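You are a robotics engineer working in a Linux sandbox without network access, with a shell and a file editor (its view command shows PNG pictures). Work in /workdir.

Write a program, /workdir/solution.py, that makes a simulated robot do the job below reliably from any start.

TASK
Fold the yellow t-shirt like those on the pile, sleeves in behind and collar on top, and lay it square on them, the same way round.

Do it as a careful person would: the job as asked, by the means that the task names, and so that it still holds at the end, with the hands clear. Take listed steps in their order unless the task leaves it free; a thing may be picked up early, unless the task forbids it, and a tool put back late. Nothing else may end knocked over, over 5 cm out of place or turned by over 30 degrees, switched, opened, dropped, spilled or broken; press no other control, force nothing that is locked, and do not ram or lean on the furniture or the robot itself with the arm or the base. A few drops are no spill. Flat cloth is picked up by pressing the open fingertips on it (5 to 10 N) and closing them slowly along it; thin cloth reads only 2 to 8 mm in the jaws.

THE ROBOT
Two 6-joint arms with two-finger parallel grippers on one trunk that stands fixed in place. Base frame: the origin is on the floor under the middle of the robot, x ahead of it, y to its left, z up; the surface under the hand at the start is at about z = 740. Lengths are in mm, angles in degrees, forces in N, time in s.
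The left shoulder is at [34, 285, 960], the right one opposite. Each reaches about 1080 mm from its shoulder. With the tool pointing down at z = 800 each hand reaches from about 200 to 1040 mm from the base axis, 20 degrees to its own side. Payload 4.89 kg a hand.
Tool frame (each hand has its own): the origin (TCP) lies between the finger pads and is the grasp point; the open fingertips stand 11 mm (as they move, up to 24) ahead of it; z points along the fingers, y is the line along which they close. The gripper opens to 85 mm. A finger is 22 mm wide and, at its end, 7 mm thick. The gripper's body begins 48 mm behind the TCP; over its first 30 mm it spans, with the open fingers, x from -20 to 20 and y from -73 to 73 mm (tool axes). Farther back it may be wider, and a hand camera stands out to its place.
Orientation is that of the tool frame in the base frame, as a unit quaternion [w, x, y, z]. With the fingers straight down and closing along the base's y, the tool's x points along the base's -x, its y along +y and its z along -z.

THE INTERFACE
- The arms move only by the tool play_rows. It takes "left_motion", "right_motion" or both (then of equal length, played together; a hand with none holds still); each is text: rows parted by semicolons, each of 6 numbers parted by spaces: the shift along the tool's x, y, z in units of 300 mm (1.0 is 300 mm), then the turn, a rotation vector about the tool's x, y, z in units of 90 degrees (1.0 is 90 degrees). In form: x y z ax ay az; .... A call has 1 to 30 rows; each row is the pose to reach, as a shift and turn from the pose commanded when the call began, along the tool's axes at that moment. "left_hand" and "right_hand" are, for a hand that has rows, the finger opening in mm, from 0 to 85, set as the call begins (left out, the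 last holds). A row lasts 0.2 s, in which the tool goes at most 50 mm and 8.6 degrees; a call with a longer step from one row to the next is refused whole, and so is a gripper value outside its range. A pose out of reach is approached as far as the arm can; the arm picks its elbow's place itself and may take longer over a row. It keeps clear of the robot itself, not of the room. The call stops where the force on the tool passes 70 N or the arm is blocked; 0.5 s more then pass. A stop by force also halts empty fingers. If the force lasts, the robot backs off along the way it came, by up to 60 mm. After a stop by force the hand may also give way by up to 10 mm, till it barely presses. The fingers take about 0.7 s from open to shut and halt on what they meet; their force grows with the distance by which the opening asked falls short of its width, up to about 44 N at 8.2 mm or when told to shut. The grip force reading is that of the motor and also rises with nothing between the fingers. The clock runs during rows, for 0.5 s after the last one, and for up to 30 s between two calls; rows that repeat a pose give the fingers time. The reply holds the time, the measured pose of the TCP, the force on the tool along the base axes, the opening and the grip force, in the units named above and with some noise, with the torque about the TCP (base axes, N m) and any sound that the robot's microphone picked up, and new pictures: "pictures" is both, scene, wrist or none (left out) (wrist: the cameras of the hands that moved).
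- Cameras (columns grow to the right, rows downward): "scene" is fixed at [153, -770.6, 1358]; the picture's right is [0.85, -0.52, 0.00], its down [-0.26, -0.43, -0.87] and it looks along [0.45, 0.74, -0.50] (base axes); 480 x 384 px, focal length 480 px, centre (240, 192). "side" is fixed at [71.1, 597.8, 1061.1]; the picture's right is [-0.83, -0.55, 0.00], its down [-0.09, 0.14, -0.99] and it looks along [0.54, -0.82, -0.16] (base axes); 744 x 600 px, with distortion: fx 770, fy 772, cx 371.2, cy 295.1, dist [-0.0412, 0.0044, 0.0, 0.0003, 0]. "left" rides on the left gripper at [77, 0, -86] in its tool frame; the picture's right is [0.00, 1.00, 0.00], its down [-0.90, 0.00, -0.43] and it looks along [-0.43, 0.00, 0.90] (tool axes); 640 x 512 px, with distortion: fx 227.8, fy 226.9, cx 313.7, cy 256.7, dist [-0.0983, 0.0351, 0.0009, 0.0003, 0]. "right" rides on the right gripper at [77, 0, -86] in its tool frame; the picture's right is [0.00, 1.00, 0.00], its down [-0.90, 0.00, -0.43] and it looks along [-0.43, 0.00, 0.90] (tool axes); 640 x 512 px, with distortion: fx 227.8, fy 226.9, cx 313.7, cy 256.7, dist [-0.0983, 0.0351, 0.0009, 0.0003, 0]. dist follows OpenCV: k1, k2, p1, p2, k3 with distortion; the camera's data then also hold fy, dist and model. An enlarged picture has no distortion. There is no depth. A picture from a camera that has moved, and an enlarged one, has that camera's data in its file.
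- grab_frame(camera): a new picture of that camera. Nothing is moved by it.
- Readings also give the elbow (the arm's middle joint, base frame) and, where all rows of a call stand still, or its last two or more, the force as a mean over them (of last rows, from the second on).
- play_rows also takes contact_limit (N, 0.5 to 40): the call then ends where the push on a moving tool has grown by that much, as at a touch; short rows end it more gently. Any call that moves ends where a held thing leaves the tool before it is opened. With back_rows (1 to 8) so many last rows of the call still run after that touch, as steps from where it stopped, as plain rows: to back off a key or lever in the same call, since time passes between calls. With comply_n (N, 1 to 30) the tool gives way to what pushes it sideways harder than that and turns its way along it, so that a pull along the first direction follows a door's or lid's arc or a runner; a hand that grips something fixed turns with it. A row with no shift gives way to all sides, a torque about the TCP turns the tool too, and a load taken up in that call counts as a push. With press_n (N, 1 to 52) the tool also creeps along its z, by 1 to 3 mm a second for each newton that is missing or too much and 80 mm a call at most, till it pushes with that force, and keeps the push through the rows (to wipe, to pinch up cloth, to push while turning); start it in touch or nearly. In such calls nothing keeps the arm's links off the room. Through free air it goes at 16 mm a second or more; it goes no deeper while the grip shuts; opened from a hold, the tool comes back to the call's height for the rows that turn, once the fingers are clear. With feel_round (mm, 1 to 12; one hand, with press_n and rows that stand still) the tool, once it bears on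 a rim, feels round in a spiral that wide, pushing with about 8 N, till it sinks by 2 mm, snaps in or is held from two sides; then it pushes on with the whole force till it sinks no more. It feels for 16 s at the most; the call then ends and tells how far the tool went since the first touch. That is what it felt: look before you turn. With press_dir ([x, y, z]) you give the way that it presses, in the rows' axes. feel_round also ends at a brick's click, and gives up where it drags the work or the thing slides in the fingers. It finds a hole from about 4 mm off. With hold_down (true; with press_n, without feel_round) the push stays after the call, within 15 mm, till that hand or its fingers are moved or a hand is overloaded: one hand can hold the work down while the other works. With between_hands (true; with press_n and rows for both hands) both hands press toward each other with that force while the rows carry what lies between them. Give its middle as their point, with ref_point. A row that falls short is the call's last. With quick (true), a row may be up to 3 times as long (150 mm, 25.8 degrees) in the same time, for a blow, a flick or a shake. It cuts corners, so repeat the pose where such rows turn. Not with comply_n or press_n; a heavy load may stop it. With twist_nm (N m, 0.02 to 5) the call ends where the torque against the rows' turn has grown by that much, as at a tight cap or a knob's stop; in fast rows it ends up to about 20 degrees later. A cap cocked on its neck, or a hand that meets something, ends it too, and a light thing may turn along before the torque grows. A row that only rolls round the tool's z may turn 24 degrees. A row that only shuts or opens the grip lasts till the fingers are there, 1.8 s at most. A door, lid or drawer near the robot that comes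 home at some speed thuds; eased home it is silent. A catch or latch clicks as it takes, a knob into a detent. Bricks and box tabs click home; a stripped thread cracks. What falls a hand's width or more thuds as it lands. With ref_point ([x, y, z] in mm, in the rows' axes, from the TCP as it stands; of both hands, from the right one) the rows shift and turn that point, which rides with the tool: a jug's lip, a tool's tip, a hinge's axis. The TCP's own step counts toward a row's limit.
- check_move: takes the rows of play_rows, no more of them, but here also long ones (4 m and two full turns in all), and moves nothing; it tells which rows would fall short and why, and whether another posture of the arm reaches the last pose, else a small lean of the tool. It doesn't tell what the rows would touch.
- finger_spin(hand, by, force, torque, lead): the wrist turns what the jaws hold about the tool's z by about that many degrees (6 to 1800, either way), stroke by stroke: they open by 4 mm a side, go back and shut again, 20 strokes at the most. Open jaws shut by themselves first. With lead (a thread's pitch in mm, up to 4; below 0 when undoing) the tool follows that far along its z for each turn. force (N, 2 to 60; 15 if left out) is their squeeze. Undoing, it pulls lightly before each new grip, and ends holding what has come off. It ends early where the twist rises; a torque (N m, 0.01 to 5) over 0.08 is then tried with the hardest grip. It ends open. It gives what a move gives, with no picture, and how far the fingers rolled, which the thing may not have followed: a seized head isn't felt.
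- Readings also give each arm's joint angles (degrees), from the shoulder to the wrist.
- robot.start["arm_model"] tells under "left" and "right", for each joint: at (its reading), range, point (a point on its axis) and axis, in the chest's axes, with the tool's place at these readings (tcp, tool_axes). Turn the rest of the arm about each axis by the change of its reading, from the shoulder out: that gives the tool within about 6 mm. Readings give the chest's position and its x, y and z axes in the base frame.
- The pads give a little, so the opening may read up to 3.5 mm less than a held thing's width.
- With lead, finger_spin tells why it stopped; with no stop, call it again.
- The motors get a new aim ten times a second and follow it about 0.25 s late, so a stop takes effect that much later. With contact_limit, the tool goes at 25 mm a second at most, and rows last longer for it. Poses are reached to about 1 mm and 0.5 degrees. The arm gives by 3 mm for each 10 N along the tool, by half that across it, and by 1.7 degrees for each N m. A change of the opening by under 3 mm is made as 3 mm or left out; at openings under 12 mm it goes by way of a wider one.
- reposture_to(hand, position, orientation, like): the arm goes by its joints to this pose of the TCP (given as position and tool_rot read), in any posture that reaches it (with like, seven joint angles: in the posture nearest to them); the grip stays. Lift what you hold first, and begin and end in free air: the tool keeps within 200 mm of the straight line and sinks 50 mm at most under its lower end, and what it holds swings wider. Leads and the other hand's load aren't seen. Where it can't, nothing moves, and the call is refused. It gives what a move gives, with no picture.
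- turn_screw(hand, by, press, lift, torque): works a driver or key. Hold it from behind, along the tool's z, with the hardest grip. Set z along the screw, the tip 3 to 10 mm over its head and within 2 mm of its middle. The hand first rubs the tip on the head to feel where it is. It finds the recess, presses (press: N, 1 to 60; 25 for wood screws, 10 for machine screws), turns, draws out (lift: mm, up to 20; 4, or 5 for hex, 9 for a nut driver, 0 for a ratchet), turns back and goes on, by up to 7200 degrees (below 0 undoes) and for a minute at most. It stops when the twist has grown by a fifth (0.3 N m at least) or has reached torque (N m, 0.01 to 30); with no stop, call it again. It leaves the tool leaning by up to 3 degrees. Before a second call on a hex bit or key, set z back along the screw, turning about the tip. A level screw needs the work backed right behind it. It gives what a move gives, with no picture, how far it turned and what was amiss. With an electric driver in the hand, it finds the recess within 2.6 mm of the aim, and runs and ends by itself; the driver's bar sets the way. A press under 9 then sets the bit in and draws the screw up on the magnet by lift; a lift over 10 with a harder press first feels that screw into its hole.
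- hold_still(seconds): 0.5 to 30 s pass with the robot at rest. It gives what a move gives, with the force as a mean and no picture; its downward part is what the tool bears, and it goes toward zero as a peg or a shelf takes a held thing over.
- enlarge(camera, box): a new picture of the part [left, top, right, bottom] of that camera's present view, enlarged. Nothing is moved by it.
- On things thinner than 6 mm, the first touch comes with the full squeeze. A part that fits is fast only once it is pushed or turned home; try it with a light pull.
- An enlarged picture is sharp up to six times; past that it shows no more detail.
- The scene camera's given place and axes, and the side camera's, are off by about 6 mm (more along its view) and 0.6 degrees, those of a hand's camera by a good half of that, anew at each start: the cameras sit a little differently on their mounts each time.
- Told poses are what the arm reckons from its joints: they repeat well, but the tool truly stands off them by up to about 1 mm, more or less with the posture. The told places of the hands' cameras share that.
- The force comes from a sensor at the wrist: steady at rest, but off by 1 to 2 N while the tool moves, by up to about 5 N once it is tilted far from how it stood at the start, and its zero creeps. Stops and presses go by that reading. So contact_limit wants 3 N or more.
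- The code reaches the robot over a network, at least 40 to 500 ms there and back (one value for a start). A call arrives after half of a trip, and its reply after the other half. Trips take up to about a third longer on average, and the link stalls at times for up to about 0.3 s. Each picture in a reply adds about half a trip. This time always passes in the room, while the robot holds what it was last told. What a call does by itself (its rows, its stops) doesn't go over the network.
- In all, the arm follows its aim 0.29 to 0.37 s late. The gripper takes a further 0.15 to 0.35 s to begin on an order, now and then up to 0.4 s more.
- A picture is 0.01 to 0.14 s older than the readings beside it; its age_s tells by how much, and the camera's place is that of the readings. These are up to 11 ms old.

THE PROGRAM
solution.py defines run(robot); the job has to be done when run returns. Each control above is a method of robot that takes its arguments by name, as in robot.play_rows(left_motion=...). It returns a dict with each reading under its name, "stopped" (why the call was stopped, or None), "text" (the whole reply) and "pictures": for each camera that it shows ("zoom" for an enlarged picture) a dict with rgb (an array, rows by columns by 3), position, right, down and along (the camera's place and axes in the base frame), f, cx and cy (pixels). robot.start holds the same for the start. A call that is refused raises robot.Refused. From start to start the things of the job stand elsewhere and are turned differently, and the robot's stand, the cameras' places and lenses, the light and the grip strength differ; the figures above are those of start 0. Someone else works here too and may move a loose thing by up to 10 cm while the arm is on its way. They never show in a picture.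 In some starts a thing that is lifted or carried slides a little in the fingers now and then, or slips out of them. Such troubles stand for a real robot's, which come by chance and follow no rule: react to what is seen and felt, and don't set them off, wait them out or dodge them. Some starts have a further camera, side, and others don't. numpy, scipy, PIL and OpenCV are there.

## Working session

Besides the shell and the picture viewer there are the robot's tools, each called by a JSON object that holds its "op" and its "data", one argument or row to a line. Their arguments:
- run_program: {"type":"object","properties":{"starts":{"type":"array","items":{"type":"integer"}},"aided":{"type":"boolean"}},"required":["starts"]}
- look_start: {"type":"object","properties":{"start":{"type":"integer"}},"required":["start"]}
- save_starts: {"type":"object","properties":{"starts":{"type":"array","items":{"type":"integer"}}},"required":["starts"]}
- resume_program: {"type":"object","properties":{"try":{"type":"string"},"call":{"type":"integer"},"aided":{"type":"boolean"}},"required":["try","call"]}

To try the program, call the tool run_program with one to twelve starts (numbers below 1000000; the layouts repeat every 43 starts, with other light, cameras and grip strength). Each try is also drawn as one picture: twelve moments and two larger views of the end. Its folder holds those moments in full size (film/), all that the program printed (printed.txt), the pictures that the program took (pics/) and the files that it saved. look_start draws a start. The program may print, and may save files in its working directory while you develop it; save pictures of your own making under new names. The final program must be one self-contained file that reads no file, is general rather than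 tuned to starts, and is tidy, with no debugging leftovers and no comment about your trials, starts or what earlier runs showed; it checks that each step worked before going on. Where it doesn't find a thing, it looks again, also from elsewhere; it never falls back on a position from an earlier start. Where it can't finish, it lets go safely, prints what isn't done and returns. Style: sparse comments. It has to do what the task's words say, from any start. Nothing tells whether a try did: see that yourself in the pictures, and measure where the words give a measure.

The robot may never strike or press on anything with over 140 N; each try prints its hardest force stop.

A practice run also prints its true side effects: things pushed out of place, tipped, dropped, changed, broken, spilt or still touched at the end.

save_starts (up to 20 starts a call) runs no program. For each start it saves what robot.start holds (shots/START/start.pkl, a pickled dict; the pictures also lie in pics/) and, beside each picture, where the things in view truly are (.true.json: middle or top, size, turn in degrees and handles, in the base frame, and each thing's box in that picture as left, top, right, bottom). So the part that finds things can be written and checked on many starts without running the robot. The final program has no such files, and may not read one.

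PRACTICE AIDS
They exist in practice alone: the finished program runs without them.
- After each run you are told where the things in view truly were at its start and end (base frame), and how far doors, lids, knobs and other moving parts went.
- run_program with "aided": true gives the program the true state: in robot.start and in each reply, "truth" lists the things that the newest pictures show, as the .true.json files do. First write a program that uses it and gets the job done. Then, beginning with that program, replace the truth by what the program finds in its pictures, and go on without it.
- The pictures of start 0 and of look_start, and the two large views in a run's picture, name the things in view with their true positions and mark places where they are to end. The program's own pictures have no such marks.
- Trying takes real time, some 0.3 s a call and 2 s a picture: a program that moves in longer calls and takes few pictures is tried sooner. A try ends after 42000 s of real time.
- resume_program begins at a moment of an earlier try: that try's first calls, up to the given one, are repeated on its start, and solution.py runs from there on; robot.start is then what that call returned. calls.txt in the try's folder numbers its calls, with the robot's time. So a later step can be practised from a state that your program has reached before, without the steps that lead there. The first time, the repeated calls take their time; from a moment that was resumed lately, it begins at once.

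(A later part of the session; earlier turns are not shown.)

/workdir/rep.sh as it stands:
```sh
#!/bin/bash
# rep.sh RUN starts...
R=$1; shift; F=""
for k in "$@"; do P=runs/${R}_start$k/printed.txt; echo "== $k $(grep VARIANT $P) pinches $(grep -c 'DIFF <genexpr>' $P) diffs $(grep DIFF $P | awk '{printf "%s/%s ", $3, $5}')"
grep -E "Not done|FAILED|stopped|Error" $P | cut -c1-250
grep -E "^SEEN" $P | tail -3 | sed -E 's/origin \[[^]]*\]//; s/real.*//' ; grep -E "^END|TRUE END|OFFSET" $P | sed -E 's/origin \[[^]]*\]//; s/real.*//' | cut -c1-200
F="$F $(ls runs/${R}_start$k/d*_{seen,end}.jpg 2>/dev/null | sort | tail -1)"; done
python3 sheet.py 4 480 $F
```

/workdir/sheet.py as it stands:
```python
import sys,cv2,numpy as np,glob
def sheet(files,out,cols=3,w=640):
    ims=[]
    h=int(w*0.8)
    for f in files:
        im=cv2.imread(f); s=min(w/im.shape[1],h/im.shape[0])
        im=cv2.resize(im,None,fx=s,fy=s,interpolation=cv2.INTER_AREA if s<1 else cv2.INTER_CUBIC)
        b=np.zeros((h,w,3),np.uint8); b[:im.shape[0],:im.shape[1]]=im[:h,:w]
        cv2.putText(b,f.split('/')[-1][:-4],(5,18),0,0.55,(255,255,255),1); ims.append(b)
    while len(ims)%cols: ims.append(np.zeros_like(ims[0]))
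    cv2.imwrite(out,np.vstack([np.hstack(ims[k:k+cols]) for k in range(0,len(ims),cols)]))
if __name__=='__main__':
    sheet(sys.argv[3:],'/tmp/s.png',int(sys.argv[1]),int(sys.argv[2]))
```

```bash
cd /workdir; ./rep.sh 016 133 134 140 144 152 156 157 130 143 149 154 137 | cut -c1-220; cut -c1-220 runs/016_start134/printed.txt | head -50
```

```text
== 133 VARIANT 4  pinches 0 diffs 0/10 0/10 0/10 0/10 0/10 0/10 0/10 0/10 0/10 0/10 0/10 3/20 3/10 3/10 3/10 
SEEN  yaw 10.5 endyaw -0.9 L 443.7 W 191.1 endW 173.2 over 1.8 neck [444, 5] 
SEEN  yaw 10.4 endyaw -0.2 L 222.3 W 185.3 endW 189.5 over 3.2 neck [222, -2] 
SEEN  yaw 167.2 endyaw -1.6 L 224.9 W 184.7 endW 188.2 over 4.1 neck [225, 5] 
OFFSET [-2, 1] 1.7
END  yaw -4.3 endyaw -2.1 L 227.9 W 195.8 endW 179.4 over 4.7 neck [228, 3] 
   TRUE END corners [[-112, -87], [100, -90], [91, 101], [-114, 88]] own [[78, 85], [75, -36], [20, 46], [26, -23]] [787, 786, 791, 798] neck [103, 2] top 813.0 0.29
== 134 VARIANT 5  pinches 0 diffs 0/10 0/10 
Not done: folding the sides in, folding the hem up, laying it on the pile, getting it square on the pile (the right arm fell short).
SEEN  yaw 27.1 endyaw 0.6 L 445.2 W 329.1 endW 327.4 over 92.0 neck [445, 0] 
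== 140 VARIANT 11  pinches 0 diffs 0/10 3/10 0/10 0/10 0/10 0/10 0/10 3/20 3/10 0/10 3/10 
SEEN  yaw -11.7 endyaw 0.7 L 438.5 W 181.2 endW 173.8 over 3.5 neck [439, -1] 
SEEN  yaw -13.0 endyaw 2.3 L 224.5 W 176.1 endW 179.2 over 3.2 neck [224, 0] 
SEEN  yaw 156.1 endyaw -0.3 L 224.8 W 177.0 endW 180.5 over 2.5 neck [225, 1] 
OFFSET [1, -3] -2.0
END  yaw -19.2 endyaw 0.3 L 229.2 W 185.5 endW 180.1 over 3.5 neck [229, -1] 
   TRUE END corners [[-109, -93], [99, -97], [99, 91], [-106, 91]] own [[67, 27], [81, -59], [27, 44], [25, -42]] [792, 785, 797, 801] neck [107, -7] top 813.0 0.29
== 144 VARIANT 15  pinches 0 diffs 0/10 0/10 0/10 3/10 0/10 3/10 0/10 6/20 3/10 0/10 3/10 
SEEN  yaw -4.8 endyaw 0.9 L 440.6 W 170.2 endW 158.3 over 4.6 neck [441, -2] 
SEEN  yaw -4.4 endyaw 0.5 L 222.4 W 170.5 endW 170.4 over 2.4 neck [222, -1] 
SEEN  yaw 159.5 endyaw -2.0 L 223.7 W 172.0 endW 173.0 over 3.1 neck [224, 1] 
OFFSET [-1, 2] 2.2
END  yaw -10.6 endyaw 0.7 L 228.2 W 176.2 endW 163.0 over 5.0 neck [228, 0] 
   TRUE END corners [[-111, -84], [104, -79], [93, 93], [-118, 80]] own [[73, 41], [77, -25], [18, 54], [30, -46]] [786, 786, 794, 804] neck [103, 3] top 812.0 0.27
== 152 VARIANT 23  pinches 0 diffs 0/10 0/10 0/10 3/10 3/10 0/10 0/10 6/20 3/10 3/10 3/10 
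SEEN  yaw 8.9 endyaw 0.6 L 440.8 W 182.0 endW 174.8 over 4.0 neck [441, -4] 
SEEN  yaw 7.5 endyaw 1.5 L 218.8 W 173.4 endW 175.7 over 6.8 neck [219, 1] 
SEEN  yaw 210.7 endyaw 2.4 L 221.2 W 177.2 endW 180.5 over 4.1 neck [221, -4] 
OFFSET [-5, -5] -4.4
END  yaw 20.0 endyaw 0.8 L 228.2 W 183.3 endW 176.4 over 3.9 neck [228, 0] 
   TRUE END corners [[-113, 83], [-120, -86], [88, -97], [99, 74]] own [[64, 27], [75, -54], [5, 42], [12, -54]] [795, 793, 793, 796] neck [99, -17] top 812.0 0.29
== 156 VARIANT 27  pinches 0 diffs 0/10 3/10 0/10 3/10 0/10 3/10 0/10 3/20 0/10 3/10 3/10 
SEEN  yaw -16.7 endyaw 0.9 L 443.9 W 179.7 endW 177.9 over 3.7 neck [444, -3] 
SEEN  yaw -18.4 endyaw 3.2 L 220.1 W 176.0 endW 176.3 over 3.8 neck [220, 0] 
SEEN  yaw 201.1 endyaw 2.1 L 222.5 W 174.8 endW 177.6 over 2.8 neck [222, -4] 
OFFSET [-2, 5] 1.1
END  yaw 15.8 endyaw -2.8 L 228.2 W 182.3 endW 172.9 over 7.4 neck [228, -1] 
   TRUE END corners [[-112, 88], [-111, -85], [94, -83], [94, 96]] own [[82, 56], [81, -37], [11, 57], [26, -40]] [791, 793, 794, 795] neck [100, 5] top 813.0 0.28
== 157 VARIANT 28  pinches 0 diffs 3/10 0/10 0/10 3/10 3/10 0/10 0/10 6/20 3/10 3/10 3/10 
SEEN  yaw 17.7 endyaw 0.0 L 441.1 W 175.9 endW 162.4 over 3.3 neck [441, -1] 
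SEEN  yaw 17.4 endyaw 1.7 L 220.6 W 172.6 endW 171.8 over 2.9 neck [221, -1] 
SEEN  yaw 172.6 endyaw 0.3 L 221.9 W 172.5 endW 173.8 over 2.2 neck [222, 0] 
OFFSET [1, -1] -0.7
END  yaw -0.3 endyaw 1.8 L 229.8 W 183.6 endW 166.4 over 8.9 neck [230, 0] 
   TRUE END corners [[-113, 82], [-110, -81], [101, -94], [100, 89]] own [[77, 50], [82, -39], [27, 47], [22, -46]] [785, 787, 793, 795] neck [106, -2] top 813.0 0.29
== 130 VARIANT 1 inj pinches 0 diffs 0/10 0/10 0/10 3/10 0/10 3/10 0/10 6/20 3/10 0/10 27/10 0/10 3/10 
SEEN  yaw 7.4 endyaw 0.5 L 442.0 W 180.3 endW 172.1 over 3.2 neck [442, -1] 
SEEN  yaw 7.0 endyaw 2.1 L 222.3 W 175.4 endW 177.7 over 3.9 neck [222, -3] 
SEEN  yaw 158.9 endyaw 0.1 L 223.3 W 177.2 endW 179.8 over 2.7 neck [223, -3] 
OFFSET [-6, 3] 0.0
END  yaw -15.7 endyaw -3.3 L 226.8 W 187.1 endW 176.7 over 4.7 neck [227, 4] 
   TRUE END corners [[-119, -86], [92, -92], [95, 95], [-109, 85]] own [[85, 47], [71, -56], [17, 44], [35, -39]] [786, 790, 791, 800] neck [100, -2] top 813.0 0.29
== 143 VARIANT 14 inj pinches 0 diffs 0/10 3/10 0/10 0/10 3/10 0/10 0/10 6/20 3/10 3/10 57/10 3/10 3/10 
SEEN  yaw -4.8 endyaw 0.0 L 437.6 W 177.9 endW 166.3 over 2.8 neck [438, -3] 
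SEEN  yaw -6.6 endyaw 2.2 L 219.8 W 172.7 endW 174.1 over 4.1 neck [220, 0] 
SEEN  yaw 182.3 endyaw 3.6 L 222.1 W 174.1 endW 176.0 over 4.6 neck [222, 0] 
OFFSET [-2, 0] -2.4
END  yaw -3.6 endyaw 0.9 L 227.4 W 183.6 endW 177.4 over 2.8 neck [227, 0] 
   TRUE END corners [[-110, 85], [-117, -80], [99, -87], [96, 92]] own [[80, 39], [76, -35], [23, 55], [25, -40]] [789, 800, 792, 801] neck [103, -6] top 813.0 0.28
== 149 VARIANT 20 inj pinches 0 diffs 0/10 3/10 0/10 0/10 0/10 3/10 0/10 0/10 0/10 3/20 3/10 0/10 27/10 27/10 30/10 3/10 0/10 3/10 
SEEN  yaw 13.8 endyaw -0.7 L 230.9 W 183.7 endW 187.2 over 2.4 neck [231, 4] 
SEEN  yaw 174.7 endyaw -1.6 L 230.5 W 182.5 endW 188.5 over 2.2 neck [231, 2] 
SEEN  yaw 174.3 endyaw 0.0 L 222.0 W 200.8 endW 179.2 over 10.6 neck [222, -8] 
OFFSET [-4, -5] 1.3
END  yaw 3.6 endyaw -3.6 L 233.7 W 202.5 endW 182.2 over 8.2 neck [234, 3] 
   TRUE END corners [[-115, 81], [-117, -94], [94, -111], [90, 95]] own [[74, 96], [77, -71], [40, 19], [33, -24]] [783, 786, 787, 793] neck [105, -3] top 815.0 0.32
== 154 VARIANT 25 inj pinches 0 diffs 3/10 0/10 0/10 3/10 3/10 0/10 0/10 3/20 3/10 3/10 0/10 6/10 3/10 3/10 
SEEN  yaw 22.0 endyaw 0.2 L 218.4 W 167.7 endW 175.0 over 3.9 neck [218, -4] 
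SEEN  yaw 167.3 endyaw -1.3 L 218.9 W 169.8 endW 176.4 over 4.2 neck [219, -1] 
SEEN  yaw 176.3 endyaw 2.7 L 222.5 W 170.2 endW 175.8 over 4.5 neck [222, -1] 
OFFSET [2, 4] 0.6
END  yaw -7.0 endyaw -0.9 L 230.8 W 184.3 endW 172.0 over 9.2 neck [231, 6] 
   TRUE END corners [[-106, -89], [112, -71], [96, 98], [-109, 85]] own [[84, 66], [84, -44], [8, 63], [21, -35]] [787, 786, 790, 794] neck [108, 9] top 811.0 0.29
== 137 VARIANT 8 inj pinches 0 diffs 3/10 0/10 0/10 3/10 3/10 0/10 0/10 0/10 0/10 6/20 3/10 3/10 3/10 
SEEN  yaw 3.0 endyaw -3.0 L 436.1 W 171.4 endW 159.9 over 6.5 neck [436, 1] 
SEEN  yaw 1.9 endyaw -1.9 L 222.4 W 171.5 endW 172.4 over 3.5 neck [222, 0] 
SEEN  yaw 201.0 endyaw 2.1 L 223.0 W 174.3 endW 175.5 over 4.3 neck [223, -1] 
OFFSET [1, 1] 0.4
END  yaw 16.6 endyaw -2.1 L 230.0 W 186.7 endW 174.7 over 4.6 neck [230, 2] 
   TRUE END corners [[-114, 76], [-111, -88], [104, -86], [96, 96]] own [[79, 61], [80, -39], [30, 50], [29, -46]] [785, 785, 799, 798] neck [105, 6] top 812.0 0.29
VARIANT 5 
  look_from/travel t=2.1  | l p=[632, 130, 1160] F=[0, 0, -1] o=85.1 g=0.0 tilt=0 | r p=[632, -130, 1160] F=[0, 0, 0] o=85.1 g=0.0 tilt=0
  look_from/travel t=3.9  | l p=[674, 202, 1160] F=[0, 1, 0] o=85.1 g=0.0 tilt=0 | r p=[673, -58, 1160] F=[0, 0, 0] o=85.1 g=0.1 tilt=0
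  look_from/travel t=8.9  | l p=[659, 168, 931] F=[0, 0, 1] o=85.1 g=0.1 tilt=0 | r p=[759, -29, 931] F=[0, 0, 0] o=85.1 g=0.1 tilt=0
  look_from/travel t=13.7  | l p=[622, 239, 1069] F=[0, 0, 0] o=85.1 g=0.1 tilt=0 | r p=[795, -101, 1069] F=[0, 1, 0] o=85.1 g=0.1 tilt=0
  look_from/travel t=16.7  | l p=[651, 185, 1140] F=[-1, 0, 0] o=85.1 g=0.1 tilt=0 | r p=[768, -46, 1140] F=[0, 0, 0] o=85.1 g=0.1 tilt=5
MOUNTS {'left': [-4.05, 2.92, 7.72, 0.43, 0.26, -0.44], 'right': [4.24, -0.95, 5.04, 0.35, 0.03, -0.39]}
SEEN origin [478.7 -47.5] yaw 27.1 endyaw 0.6 L 445.2 W 329.1 endW 327.4 over 92.0 neck [445, 0] real 14
   TRUE SEEN corners [[-1, 167], [-1, -165], [345, -252], [346, 253]] own [[-1, -165], [-1, 167], [346, 253], [345, -252]] [742, 742, 743, 743] neck [434, 0] top 748.0 1.0
  look_from/travel t=19.4  | l p=[632, 130, 1141] F=[0, 0, 0] o=85.1 g=0.0 tilt=0 | r p=[632, -130, 1140] F=[1, 0, 0] o=85.1 g=0.1 tilt=0
  look_down/travel t=21.5  | l p=[550, 177, 1079] F=[0, 0, 0] o=85.1 g=0.1 tilt=0 | r p=[631, -223, 1081] F=[0, 0, 0] o=85.1 g=0.0 tilt=0
  look_down/travel t=24.1  | l p=[550, -42, 1021] F=[0, 0, 0] o=85.1 g=0.2 tilt=0 | r p=[606, -442, 1020] F=[1, 0, 0] o=85.1 g=0.0 tilt=0
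PILE [ 557.9 -440.8] yaw 18.3 L 215.3 W 176.7 top 780.4 ERR [-1, 1] 1.3
  fold_side/pinch t=28.6  | l p=[577, -177, 746] F=[0, 0, 0] o=34.4 g=0.1 tilt=0 | r p=[886, -113, 745] F=[0, 0, 0] o=33.9 g=0.0 tilt=0
   DIFF shirt_has_moved 0 of 10
   DIFF shirt_has_moved 0 of 10
  pinch/press t=30.7  | l p=[577, -177, 741] F=[-1, 0, 8] o=34.7 g=0.6 tilt=0 | r p=[886, -113, 742] F=[-1, -1, 8] o=34.4 g=1.0 tilt=0
  fold_side/pinch t=37.1  | l p=[577, -177, 742] F=[-2, 2, 7] o=2.5 g=23.4 tilt=0 | r p=[886, -112, 743] F=[-1, 0, 9] o=4.5 g=2.8 tilt=0
  fold_over/carry t=40.8  | l p=[532, -81, 766] F=[0, 0, 0] o=2.5 g=22.9 tilt=0 | r p=[764, 97, 805] F=[0, 0, 0] o=2.8 g=22.4 tilt=0
  let_go/shift t=41.9  | l p=[532, -81, 765] F=[0, 0, 0] o=2.5 g=22.8 tilt=0 | r p=[764, 96, 804] F=[1, 0, 0] o=2.8 g=22.3 tilt=0
  let_go t=43.6  | l p=[532, -81, 765] F=[0, 0, 0] o=40.3 g=0.0 tilt=0 | r p=[764, 96, 804] F=[0, 0, 0] o=40.0 g=0.0 tilt=0
  back_off/shift t=45.6  | l p=[557, -21, 855] F=[0, 0, 0] o=40.3 g=0.0 tilt=0 | r p=[764, 97, 804] F=[1, 0, 0] o=40.0 g=0.1 tilt=0
  back_off/shift t=47.5  | l p=[557, -21, 855] F=[0, 0, 0] o=40.3 g=0.0 tilt=0 | r p=[790, 37, 894] F=[0, 1, 0] o=40.0 g=0.1 tilt=0
Not done: folding the sides in, folding the hem up, laying it on the pile, getting it square on the pile (the right arm fell short).
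                                                                                                                                                                                                                            
```

View /tmp/s.png

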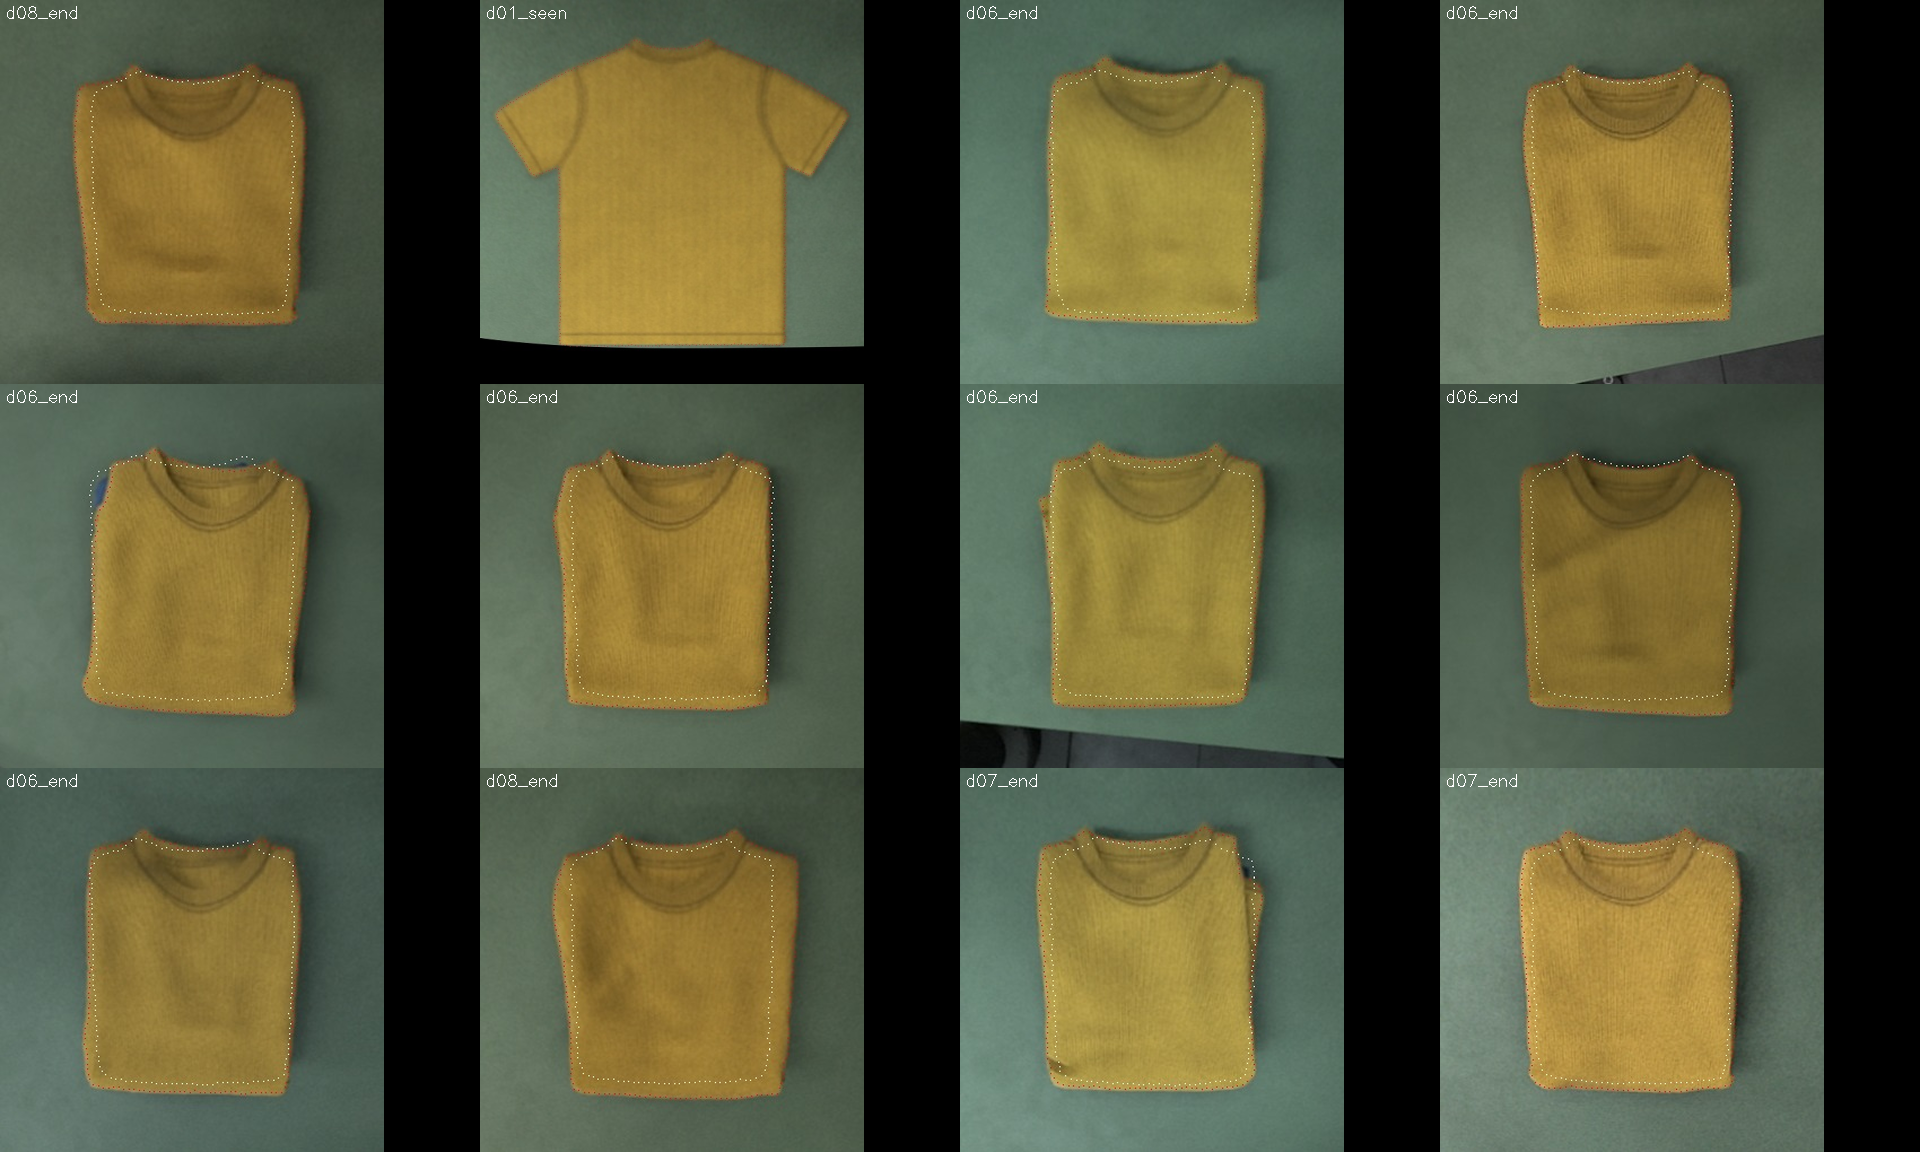

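```bash
cd /workdir && grep -v DIFF runs/016_start133/printed.txt | cut -c1-200 | sed -n 10,62p; echo; grep -E "pinch|SEEN origin" runs/016_start149/printed.txt | cut -c1-200 | head -24; grep -E "fold|carry" runs/010_start5/printed.txt | cut -c1-220 | head -12; cat runs/016_start134/calls.txt; cat dev/kin.py; ls runs/016_start134/film
```

```text
  look_down/travel t=18.6  | l p=[550, 34, 1081] F=[0, 0, 0] o=85.0 g=0.1 tilt=0 | r p=[468, -366, 1080] F=[0, 0, 0] o=85.0 g=0.0 tilt=0
  look_down/travel t=20.8  | l p=[549, -167, 1021] F=[0, 0, 0] o=85.0 g=0.0 tilt=0 | r p=[450, -567, 1020] F=[0, 0, 0] o=85.0 g=0.1 tilt=0
PILE [ 403.4 -566.3] yaw -6.0 L 214.9 W 175.5 top 783.3 ERR [-1, 0] 1.0
  fold_side/pinch t=24.7  | l p=[361, -222, 746] F=[0, 0, 0] o=33.6 g=0.1 tilt=0 | r p=[674, -272, 746] F=[0, 0, 0] o=33.6 g=0.0 tilt=0
  pinch/press t=26.7  | l p=[361, -222, 741] F=[-2, 0, 9] o=33.9 g=1.0 tilt=0 | r p=[675, -272, 741] F=[-1, -1, 8] o=33.9 g=0.9 tilt=0
  fold_side/pinch t=29.6  | l p=[361, -223, 742] F=[0, 1, 7] o=0.0 g=22.6 tilt=0 | r p=[675, -272, 742] F=[0, 1, 7] o=2.4 g=28.6 tilt=0
  fold_side/pinch t=32.1  | l p=[361, -223, 742] F=[0, 0, 0] o=33.9 g=0.0 tilt=0 | r p=[675, -272, 742] F=[0, 0, 0] o=34.3 g=0.0 tilt=0
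  pinch/shift t=33.3  | l p=[361, -221, 799] F=[0, 0, -1] o=33.9 g=0.0 tilt=0 | r p=[674, -272, 799] F=[0, 0, 0] o=34.3 g=0.0 tilt=0
  look_from/travel t=36.9  | l p=[555, 93, 1138] F=[-1, 0, 0] o=85.0 g=0.1 tilt=0 | r p=[584, -165, 1140] F=[0, 0, 0] o=85.0 g=0.0 tilt=0
SEEN origin [315.8 -83.8] yaw 7.2 endyaw 0.2 L 443.3 W 328.6 endW 324.9 over 91.1 neck [443, 1] real 176
   TRUE SEEN corners [[0, 164], [3, -165], [355, -224], [343, 251]] own [[3, -165], [0, 164], [343, 251], [338, -237]] [742, 742, 742, 742] neck [432, -1] top 753.0 1.0
  fold_side/pinch t=41.2  | l p=[366, -239, 747] F=[0, 0, 0] o=34.3 g=0.0 tilt=0 | r p=[672, -271, 746] F=[1, 0, 0] o=33.9 g=0.2 tilt=0
  pinch/press t=43.2  | l p=[367, -239, 741] F=[-1, 2, 8] o=34.6 g=1.6 tilt=0 | r p=[672, -270, 741] F=[-1, -1, 9] o=34.3 g=1.4 tilt=0
  fold_side/pinch t=45.2  | l p=[367, -239, 742] F=[0, 0, 6] o=0.0 g=23.6 tilt=0 | r p=[672, -269, 742] F=[0, 1, 8] o=2.8 g=28.2 tilt=0
  fold_side/pinch t=47.0  | l p=[367, -239, 741] F=[-1, 0, 1] o=33.9 g=0.3 tilt=0 | r p=[672, -269, 742] F=[0, 0, 1] o=33.6 g=0.1 tilt=0
  pinch/shift t=48.3  | l p=[366, -238, 798] F=[0, 0, 0] o=33.9 g=0.1 tilt=0 | r p=[671, -270, 799] F=[0, 0, 0] o=33.6 g=0.1 tilt=0
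  look_from/travel t=51.9  | l p=[552, 76, 1140] F=[-1, 0, 0] o=84.7 g=0.1 tilt=0 | r p=[585, -182, 1140] F=[0, 0, -1] o=85.0 g=0.1 tilt=0
SEEN origin [ 316.6 -100.7] yaw 8.3 endyaw 0.3 L 444.2 W 329.1 endW 325.3 over 92.9 neck [444, 1] real 310
   TRUE SEEN corners [[-1, 165], [3, -166], [359, -215], [345, 251]] own [[3, -166], [-1, 165], [345, 251], [335, -230]] [742, 742, 742, 748] neck [433, -1] top 759.0 1.0
  fold_side/pinch t=56.2  | l p=[369, -255, 747] F=[0, 0, 0] o=33.9 g=0.1 tilt=0 | r p=[669, -276, 746] F=[0, 0, 0] o=33.6 g=0.1 tilt=0
  pinch/press t=58.1  | l p=[369, -255, 741] F=[0, 0, 9] o=34.3 g=1.5 tilt=0 | r p=[669, -276, 741] F=[0, -1, 8] o=33.9 g=0.3 tilt=0
  fold_side/pinch t=60.2  | l p=[369, -255, 742] F=[0, 1, 8] o=2.1 g=28.5 tilt=0 | r p=[670, -275, 742] F=[0, 1, 6] o=2.8 g=28.7 tilt=0
  fold_over/carry t=63.8  | l p=[356, -147, 750] F=[0, 0, 1] o=2.1 g=29.3 tilt=0 | r p=[621, -54, 749] F=[0, 0, 1] o=2.8 g=28.7 tilt=0
  lay/carry t=64.8  | l p=[357, -147, 752] F=[0, 0, 0] o=2.1 g=29.1 tilt=0 | r p=[622, -53, 752] F=[0, 0, 0] o=2.8 g=28.5 tilt=0
  fold_over/lay t=66.2  | l p=[357, -147, 752] F=[0, 0, 0] o=24.8 g=0.0 tilt=0 | r p=[622, -53, 752] F=[0, 0, -1] o=24.8 g=0.0 tilt=0
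  lay/shift t=68.2  | l p=[351, -105, 801] F=[-1, 0, -1] o=24.8 g=0.1 tilt=0 | r p=[615, -13, 801] F=[0, 0, -1] o=24.8 g=0.1 tilt=0
  look_from/travel t=71.3  | l p=[551, 65, 1139] F=[-1, 0, 0] o=85.0 g=0.1 tilt=0 | r p=[586, -192, 1141] F=[0, 0, 0] o=84.7 g=0.1 tilt=0
SEEN origin [309.7 -84.6] yaw 9.5 endyaw 0.7 L 443.5 W 263.9 endW 258.1 over 91.6 neck [443, -32] real 543
   TRUE SEEN corners [[-1, 131], [2, -128], [424, -122], [344, 219]] own [[18, -71], [-1, 131], [344, 219], [318, -3]] [755, 742, 742, 760] neck [432, -34] top 768.0 0.81
  fold_side/pinch t=75.3  | l p=[606, 177, 746] F=[0, 0, 0] o=34.3 g=0.1 tilt=0 | r p=[314, 41, 747] F=[0, 0, 0] o=33.9 g=0.1 tilt=0
  pinch/press t=77.3  | l p=[606, 177, 741] F=[-2, 0, 8] o=34.6 g=1.0 tilt=0 | r p=[315, 42, 741] F=[-1, -1, 8] o=34.3 g=1.3 tilt=0
  fold_side/pinch t=83.5  | l p=[606, 177, 742] F=[0, -1, 8] o=3.1 g=3.5 tilt=0 | r p=[315, 42, 742] F=[0, 0, 9] o=2.8 g=28.5 tilt=0
  fold_over/carry t=87.5  | l p=[637, -88, 751] F=[-1, 0, 1] o=2.8 g=3.6 tilt=0 | r p=[339, -67, 749] F=[1, 0, 2] o=2.8 g=28.6 tilt=0
  lay/carry t=88.6  | l p=[637, -89, 757] F=[0, 0, 0] o=2.8 g=3.3 tilt=0 | r p=[340, -67, 752] F=[0, 0, 0] o=2.8 g=29.0 tilt=0
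  fold_over/lay t=90.2  | l p=[637, -89, 757] F=[0, 0, 0] o=24.8 g=0.1 tilt=0 | r p=[340, -67, 752] F=[0, 0, 0] o=24.8 g=0.0 tilt=0
  lay/shift t=92.2  | l p=[645, -130, 805] F=[-1, 0, 0] o=24.8 g=0.0 tilt=0 | r p=[346, -108, 802] F=[0, 0, 0] o=24.8 g=0.1 tilt=0
  look_from/travel t=95.6  | l p=[539, 84, 1142] F=[-1, 0, 0] o=85.0 g=0.1 tilt=0 | r p=[582, -171, 1140] F=[0, 0, 0] o=85.0 g=0.1 tilt=0
SEEN origin [ 311.6 -111. ] yaw 10.5 endyaw -0.9 L 443.7 W 191.1 endW 173.2 over 1.8 neck [444, 5] real 858
   TRUE SEEN corners [[2, 88], [0, -85], [421, -90], [427, 86]] own [[17, -28], [12, 22], [327, -47], [319, 30]] [755, 752, 760, 758] neck [431, -3] top 776.0 0.54
  fold_hem/pinch t=100.3  | l p=[307, -37, 749] F=[0, 0, 0] o=31.8 g=0.1 tilt=8 | r p=[333, -179, 750] F=[0, 0, 0] o=31.8 g=0.0 tilt=8
  pinch/press t=102.3  | l p=[308, -37, 742] F=[-2, 2, 10] o=32.9 g=1.4 tilt=8 | r p=[333, -179, 743] F=[-2, -2, 11] o=32.9 g=1.8 tilt=8
  fold_hem/pinch t=104.3  | l p=[309, -38, 743] F=[1, 0, 8] o=4.9 g=28.6 tilt=9 | r p=[334, -178, 743] F=[-1, 0, 9] o=3.1 g=28.5 tilt=9
  fold_over/carry t=109.0  | l p=[672, 32, 755] F=[1, -1, 2] o=3.8 g=28.4 tilt=25 | r p=[699, -117, 757] F=[-1, 0, 1] o=3.1 g=28.6 tilt=25
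  lay/carry t=110.0  | l p=[672, 33, 761] F=[0, 0, 1] o=3.8 g=28.8 tilt=25 | r p=[699, -117, 760] F=[-1, 0, 0] o=3.1 g=29.0 tilt=25
  fold_over/lay t=111.4  | l p=[672, 33, 761] F=[1, 1, 1] o=24.8 g=0.0 tilt=25 | r p=[699, -117, 760] F=[-1, -1, -1] o=25.2 g=0.0 tilt=25
  lay/shift t=113.4  | l p=[713, 41, 810] F=[0, 1, 0] o=24.8 g=0.0 tilt=25 | r p=[740, -110, 810] F=[-1, -1, -1] o=25.2 g=0.2 tilt=25
  look_from/travel t=117.6  | l p=[539, 63, 1140] F=[0, 0, 0] o=85.0 g=0.1 tilt=0 | r p=[586, -192, 1140] F=[0, 0, -1] o=85.0 g=0.1 tilt=0
  look_from/travel t=119.2  | l p=[632, 82, 1140] F=[0, 1, 0] o=85.0 g=0.2 tilt=0 | r p=[679, -173, 1140] F=[0, 0, -1] o=85.0 g=0.0 tilt=0
SEEN origin [516.3 -70.9] yaw 10.4 endyaw -0.2 L 222.3 W 185.3 endW 189.5 over 3.2 neck [222, -2] real 1146
   TRUE SEEN corners [[-1, 86], [-1, -92], [204, -87], [202, 88]] own [[202, -39], [200, 34], [108, -45], [98, 32]] [746, 745, 755, 755] neck [209, 1] top 774.0 0.27
  look_down/travel t=123.1  | l p=[551, -167, 1019] F=[0, 0, 0] o=85.0 g=0.1 tilt=0 | r p=[454, -572, 1020] F=[0, 0, 0] o=85.0 g=0.0 tilt=0
  spin/travel t=128.4  | l p=[550, 329, 999] F=[-1, 0, 0] o=85.0 g=0.0 tilt=0 | r p=[626, -53, 807] F=[0, 0, 0] o=85.0 g=0.1 tilt=0
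  turn_round/spin t=130.1  | l p=[550, 329, 999] F=[-1, 0, 0] o=85.0 g=0.1 tilt=0 | r p=[626, -51, 742] F=[0, 0, 0] o=85.0 g=0.6 tilt=0

SEEN origin [364.3 -44.8] yaw 10.1 endyaw 0.2 L 447.2 W 332.1 endW 329.4 over 91.6 neck [447, 0] real 10
  fold_side/pinch t=20.5  | l p=[420, -199, 746] F=[-1, 0, 0] o=33.7 g=0.0 tilt=0 | r p=[735, -226, 746] F=[-1, 1, 0] o=34.0 g=0.1 tilt=0
  pinch/press t=22.3  | l p=[420, -200, 741] F=[-1, 1, 8] o=34.4 g=2.1 tilt=0 | r p=[735, -226, 741] F=[0, 1, 7] o=34.4 g=1.3 tilt=0
  fold_side/pinch t=24.7  | l p=[421, -200, 742] F=[-1, 0, 9] o=0.0 g=18.2 tilt=0 | r p=[735, -224, 742] F=[-1, 1, 8] o=2.9 g=22.0 tilt=0
  fold_side/pinch t=27.1  | l p=[421, -200, 742] F=[-1, -1, 0] o=34.0 g=0.1 tilt=0 | r p=[735, -224, 743] F=[-1, 0, 0] o=34.0 g=0.0 tilt=0
  pinch/shift t=28.1  | l p=[421, -199, 797] F=[0, 0, -1] o=34.0 g=0.1 tilt=0 | r p=[735, -225, 798] F=[-1, 1, 0] o=34.0 g=0.0 tilt=0
SEEN origin [365.6 -63. ] yaw 10.9 endyaw 0.7 L 443.5 W 328.5 endW 321.4 over 92.2 neck [443, -1] real 159
  fold_side/pinch t=35.8  | l p=[425, -212, 747] F=[0, 0, 0] o=34.0 g=0.1 tilt=0 | r p=[731, -226, 746] F=[-1, 0, 0] o=34.0 g=0.1 tilt=0
  pinch/press t=37.5  | l p=[425, -212, 741] F=[0, 0, 9] o=34.7 g=1.1 tilt=0 | r p=[732, -226, 741] F=[-1, 1, 8] o=34.4 g=1.7 tilt=0
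  fold_side/pinch t=39.4  | l p=[425, -212, 742] F=[-1, 0, 8] o=2.0 g=21.6 tilt=0 | r p=[732, -225, 742] F=[-1, 1, 8] o=3.2 g=21.7 tilt=0
SEEN origin [361.9 -50.5] yaw 12.5 endyaw -0.7 L 444.3 W 264.8 endW 268.2 over 89.0 neck [444, -31] real 368
  fold_side/pinch t=53.7  | l p=[651, 226, 747] F=[0, 0, -1] o=33.7 g=0.0 tilt=0 | r p=[361, 83, 746] F=[-1, 1, 1] o=33.7 g=0.1 tilt=0
  pinch/press t=55.5  | l p=[651, 225, 741] F=[-1, 0, 8] o=34.0 g=0.4 tilt=0 | r p=[361, 83, 741] F=[-2, 0, 8] o=34.0 g=1.2 tilt=0
  fold_side/pinch t=58.2  | l p=[652, 224, 742] F=[-1, -2, 7] o=2.3 g=21.7 tilt=0 | r p=[361, 83, 742] F=[-2, -1, 10] o=2.3 g=21.9 tilt=0
SEEN origin [365.4 -75.2] yaw 13.1 endyaw -2.0 L 445.1 W 186.9 endW 184.1 over 5.9 neck [445, 6] real 623
  fold_hem/pinch t=74.0  | l p=[355, 0, 751] F=[-1, 0, 0] o=31.7 g=0.1 tilt=8 | r p=[392, -149, 750] F=[-1, 0, 1] o=32.0 g=0.2 tilt=8
  pinch/press t=75.8  | l p=[356, 0, 742] F=[-4, 4, 10] o=32.4 g=0.8 tilt=8 | r p=[393, -148, 745] F=[-1, 1, 1] o=32.0 g=0.0 tilt=8
  pinch/press t=77.5  | l p=[356, 0, 742] F=[-2, 2, 8] o=32.0 g=1.1 tilt=8 | r p=[393, -148, 743] F=[-2, -2, 7] o=32.4 g=1.0 tilt=8
  fold_hem/pinch t=79.3  | l p=[357, -1, 743] F=[0, 0, 8] o=3.2 g=21.8 tilt=8 | r p=[393, -148, 742] F=[-3, 0, 9] o=3.2 g=21.7 tilt=9
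SEEN origin [564.  -29.3] yaw 13.8 endyaw -0.7 L 230.9 W 183.7 endW 187.2 over 2.4 neck [231, 4] real 916
SEEN origin [699.7 -13.9] yaw 174.7 endyaw -1.6 L 230.5 W 182.5 endW 188.5 over 2.2 neck [231, 2] real 1184
  lift_onto_pile/pinch t=118.8  | l p=[702, 56, 760] F=[-2, -1, 0] o=48.4 g=0.0 tilt=21 | r p=[686, -84, 756] F=[-1, 1, 0] o=48.4 g=0.1 tilt=15
  pinch/press t=120.5  | l p=[700, 53, 746] F=[1, 2, 7] o=49.7 g=2.1 tilt=20 | r p=[684, -83, 744] F=[2, -2, 9] o=49.7 g=2.3 tilt=14
  lift_onto_pile/pinch t=122.4  | l p=[699, 52, 747] F=[0, -1, 10] o=7.2 g=21.4 tilt=21 | r p=[682, -81, 746] F=[-3, 2, 10] o=7.9 g=21.6 tilt=15
  fold_side/pinch t=26.4  | l p=[578, -177, 746] F=[0, 0, 0] o=34.0 g=0.0 tilt=0 | r p=[886, -112, 747] F=[0, 1, 0] o=34.0 g=0.1 tilt=0
  fold_side/pinch t=28.3  | l p=[578, -177, 741] F=[-1, 1, 8] o=34.8 g=1.7 tilt=0 | r p=[887, -113, 741] F=[-2, -1, 8] o=34.4 g=1.1 tilt=0
  fold_side/pinch t=34.5  | l p=[578, -177, 742] F=[0, 0, 8] o=4.0 g=22.9 tilt=0 | r p=[887, -112, 742] F=[0, 1, 7] o=3.6 g=4.7 tilt=0
  fold_side/fold_over t=38.3  | l p=[526, -76, 769] F=[0, 0, 0] o=4.0 g=22.5 tilt=0 | r p=[779, 104, 809] F=[0, 0, 0] o=3.6 g=4.9 tilt=0
  fold_over/release t=39.6  | l p=[526, -76, 769] F=[0, 0, 0] o=24.8 g=0.0 tilt=0 | r p=[779, 104, 809] F=[0, 0, 0] o=24.8 g=0.0 tilt=0
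  fold_side/pinch t=48.7  | l p=[664, 305, 746] F=[0, 0, 0] o=33.6 g=0.0 tilt=0 | r p=[435, 91, 747] F=[0, 0, 1] o=33.6 g=0.0 tilt=0
  fold_side/pinch t=50.6  | l p=[664, 304, 741] F=[-1, 0, 7] o=34.0 g=0.4 tilt=0 | r p=[435, 90, 741] F=[-2, 0, 10] o=34.0 g=1.0 tilt=0
  fold_side/pinch t=53.0  | l p=[665, 304, 742] F=[0, 0, 6] o=2.8 g=22.7 tilt=0 | r p=[435, 91, 742] F=[2, -1, 7] o=2.4 g=23.2 tilt=0
  fold_side/fold_over t=57.0  | l p=[788, 72, 751] F=[-1, 0, 1] o=2.8 g=23.1 tilt=0 | r p=[488, -13, 749] F=[0, 1, 2] o=2.4 g=23.0 tilt=0
  fold_over/release t=58.4  | l p=[789, 73, 751] F=[0, 0, 0] o=24.8 g=0.2 tilt=0 | r p=[488, -13, 748] F=[0, 1, 0] o=25.2 g=0.1 tilt=0
  fold_hem/pinch t=68.5  | l p=[447, 19, 751] F=[0, 1, 0] o=32.0 g=0.0 tilt=8 | r p=[514, -105, 750] F=[1, 1, 0] o=32.4 g=0.1 tilt=8
  fold_hem/pinch t=70.4  | l p=[448, 18, 742] F=[-2, 1, 9] o=32.4 g=0.4 tilt=8 | r p=[515, -104, 743] F=[-2, -1, 10] o=33.2 g=1.6 tilt=8
1 2.1 s play_rows
2 3.9 s play_rows
3 8.9 s play_rows
4 13.7 s play_rows
5 16.7 s play_rows
6 19.4 s play_rows
7 21.5 s play_rows
8 24.1 s play_rows
9 28.6 s play_rows
10 30.7 s play_rows
11 37.1 s play_rows
12 40.8 s play_rows
13 41.9 s play_rows
14 43.6 s play_rows
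15 45.6 s play_rows
16 47.5 s play_rows
import numpy as np
from e6full import unit, turn, at, UP, SIDE, pointing_down, DOWN, Frame, heading, leaned
def chain(hand, tip, R):
    s=SIDE[hand]; S=np.array([60,420*s,960.])
    W3=tip-266*R[:,2]; W=W3-S
    d=max(np.hypot(*W[:2]),135)
    az=np.arctan2(W[1],W[0])+s*np.arcsin(134/d)
    out=np.array([np.cos(az),np.sin(az),0]); a=np.cross(UP,out); n=-s*a
    e=unit(np.cross(R[:,2],a))
    W2=W3-100*e; W1=W2-127*n
    x,z=(W1-S)@out,(W1-S)[2]; D=min(np.hypot(x,z),816.9)
    th=np.arctan2(z,x)+np.arccos((425**2+D*D-392**2)/(2*425*D))
    E=S+425*(np.cos(th)*out+np.sin(th)*UP)
    caps={'base':(S-[0,0,160],S+[0,0,10],65),'sh':(S,S+145*n,62),'upper':(S+138*n,E+138*n,52),'elbow':(E+145*n,E+20*n,60),'fore':(E+7*n,W1,42),'w1':(W1-10*n,W2,42),'w2':(W2-10*e,W3,42),'w3':(W3-10*R[:,2],tip-110*R[:,2],42),
      'fing':(tip-80*R[:,2]+35*R[:,1],tip-80*R[:,2]-35*R[:,1],22),'cam':(tip-120*R[:,2],tip-120*R[:,2]+80*R[:,0],22)}
    return caps
def segd(a,b,c,d):
    t=np.linspace(0,1,25)[:,None]
    P=a+t*(b-a); u=d-c
    k=np.clip((P-c)@u/(u@u),0,1)[:,None]
    return np.linalg.norm(P-c-k*u,axis=1).min()
def gap(L,R):
    A,B=chain('left',*L),chain('right',*R)
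    return min((round(segd(*A[i][:2],*B[j][:2])-A[i][2]-B[j][2]),i,j) for i in A for j in B)
def pair(c,yaw,z,bl=0,br=0,al=15,ar=4,half=70):
    Q=Frame(c,yaw); o=[]
    for h,b,a in (('left',bl,al),('right',br,ar)):
        R=turn(at(Q.v,0),-b)@turn(at(Q.u,0),-SIDE[h]*a)@pointing_down(yaw-SIDE[h]*90)
        tip=at(Q(0,SIDE[h]*half),z)
        o.append((tip,leaned(h,tip,R)))
    return o
if __name__=='__main__':
    print('blocked',gap(*pair((262,-418),0,1007,half=79)))
    print('100 apart',gap(*pair((600,0),0,800,al=0,ar=0,half=50)))
    for k,c,y in ((12,(436,-453),-20),(13,(455,-407),15),(2,(437,-464),5),(16,(365,-429),1),(0,(363,-546),-32),(4,(404,-566),-7),(23,(456,-339),23),(28,(411,-460),-1),(21,(402,-502),-11),('x',(350,-450),30),('y',(350,-400),-30),('z',(350,-520),15)):
        P=Frame(c,y)
        print(k,*[(b,gap(*pair(P(-117,0),y,810,b,b))) for b in (20,0,-15,-30)], 'right leans left', gap(*pair(P(-117,0),y,810,0,0,30,-15)))
00_0s.png
01_9s.png
02_9s.png
03_17s.png
04_24s.png
05_24s.png
06_31s.png
07_31s.png
08_37s.png
09_44s.png
10_44s.png
11_48s.png
```

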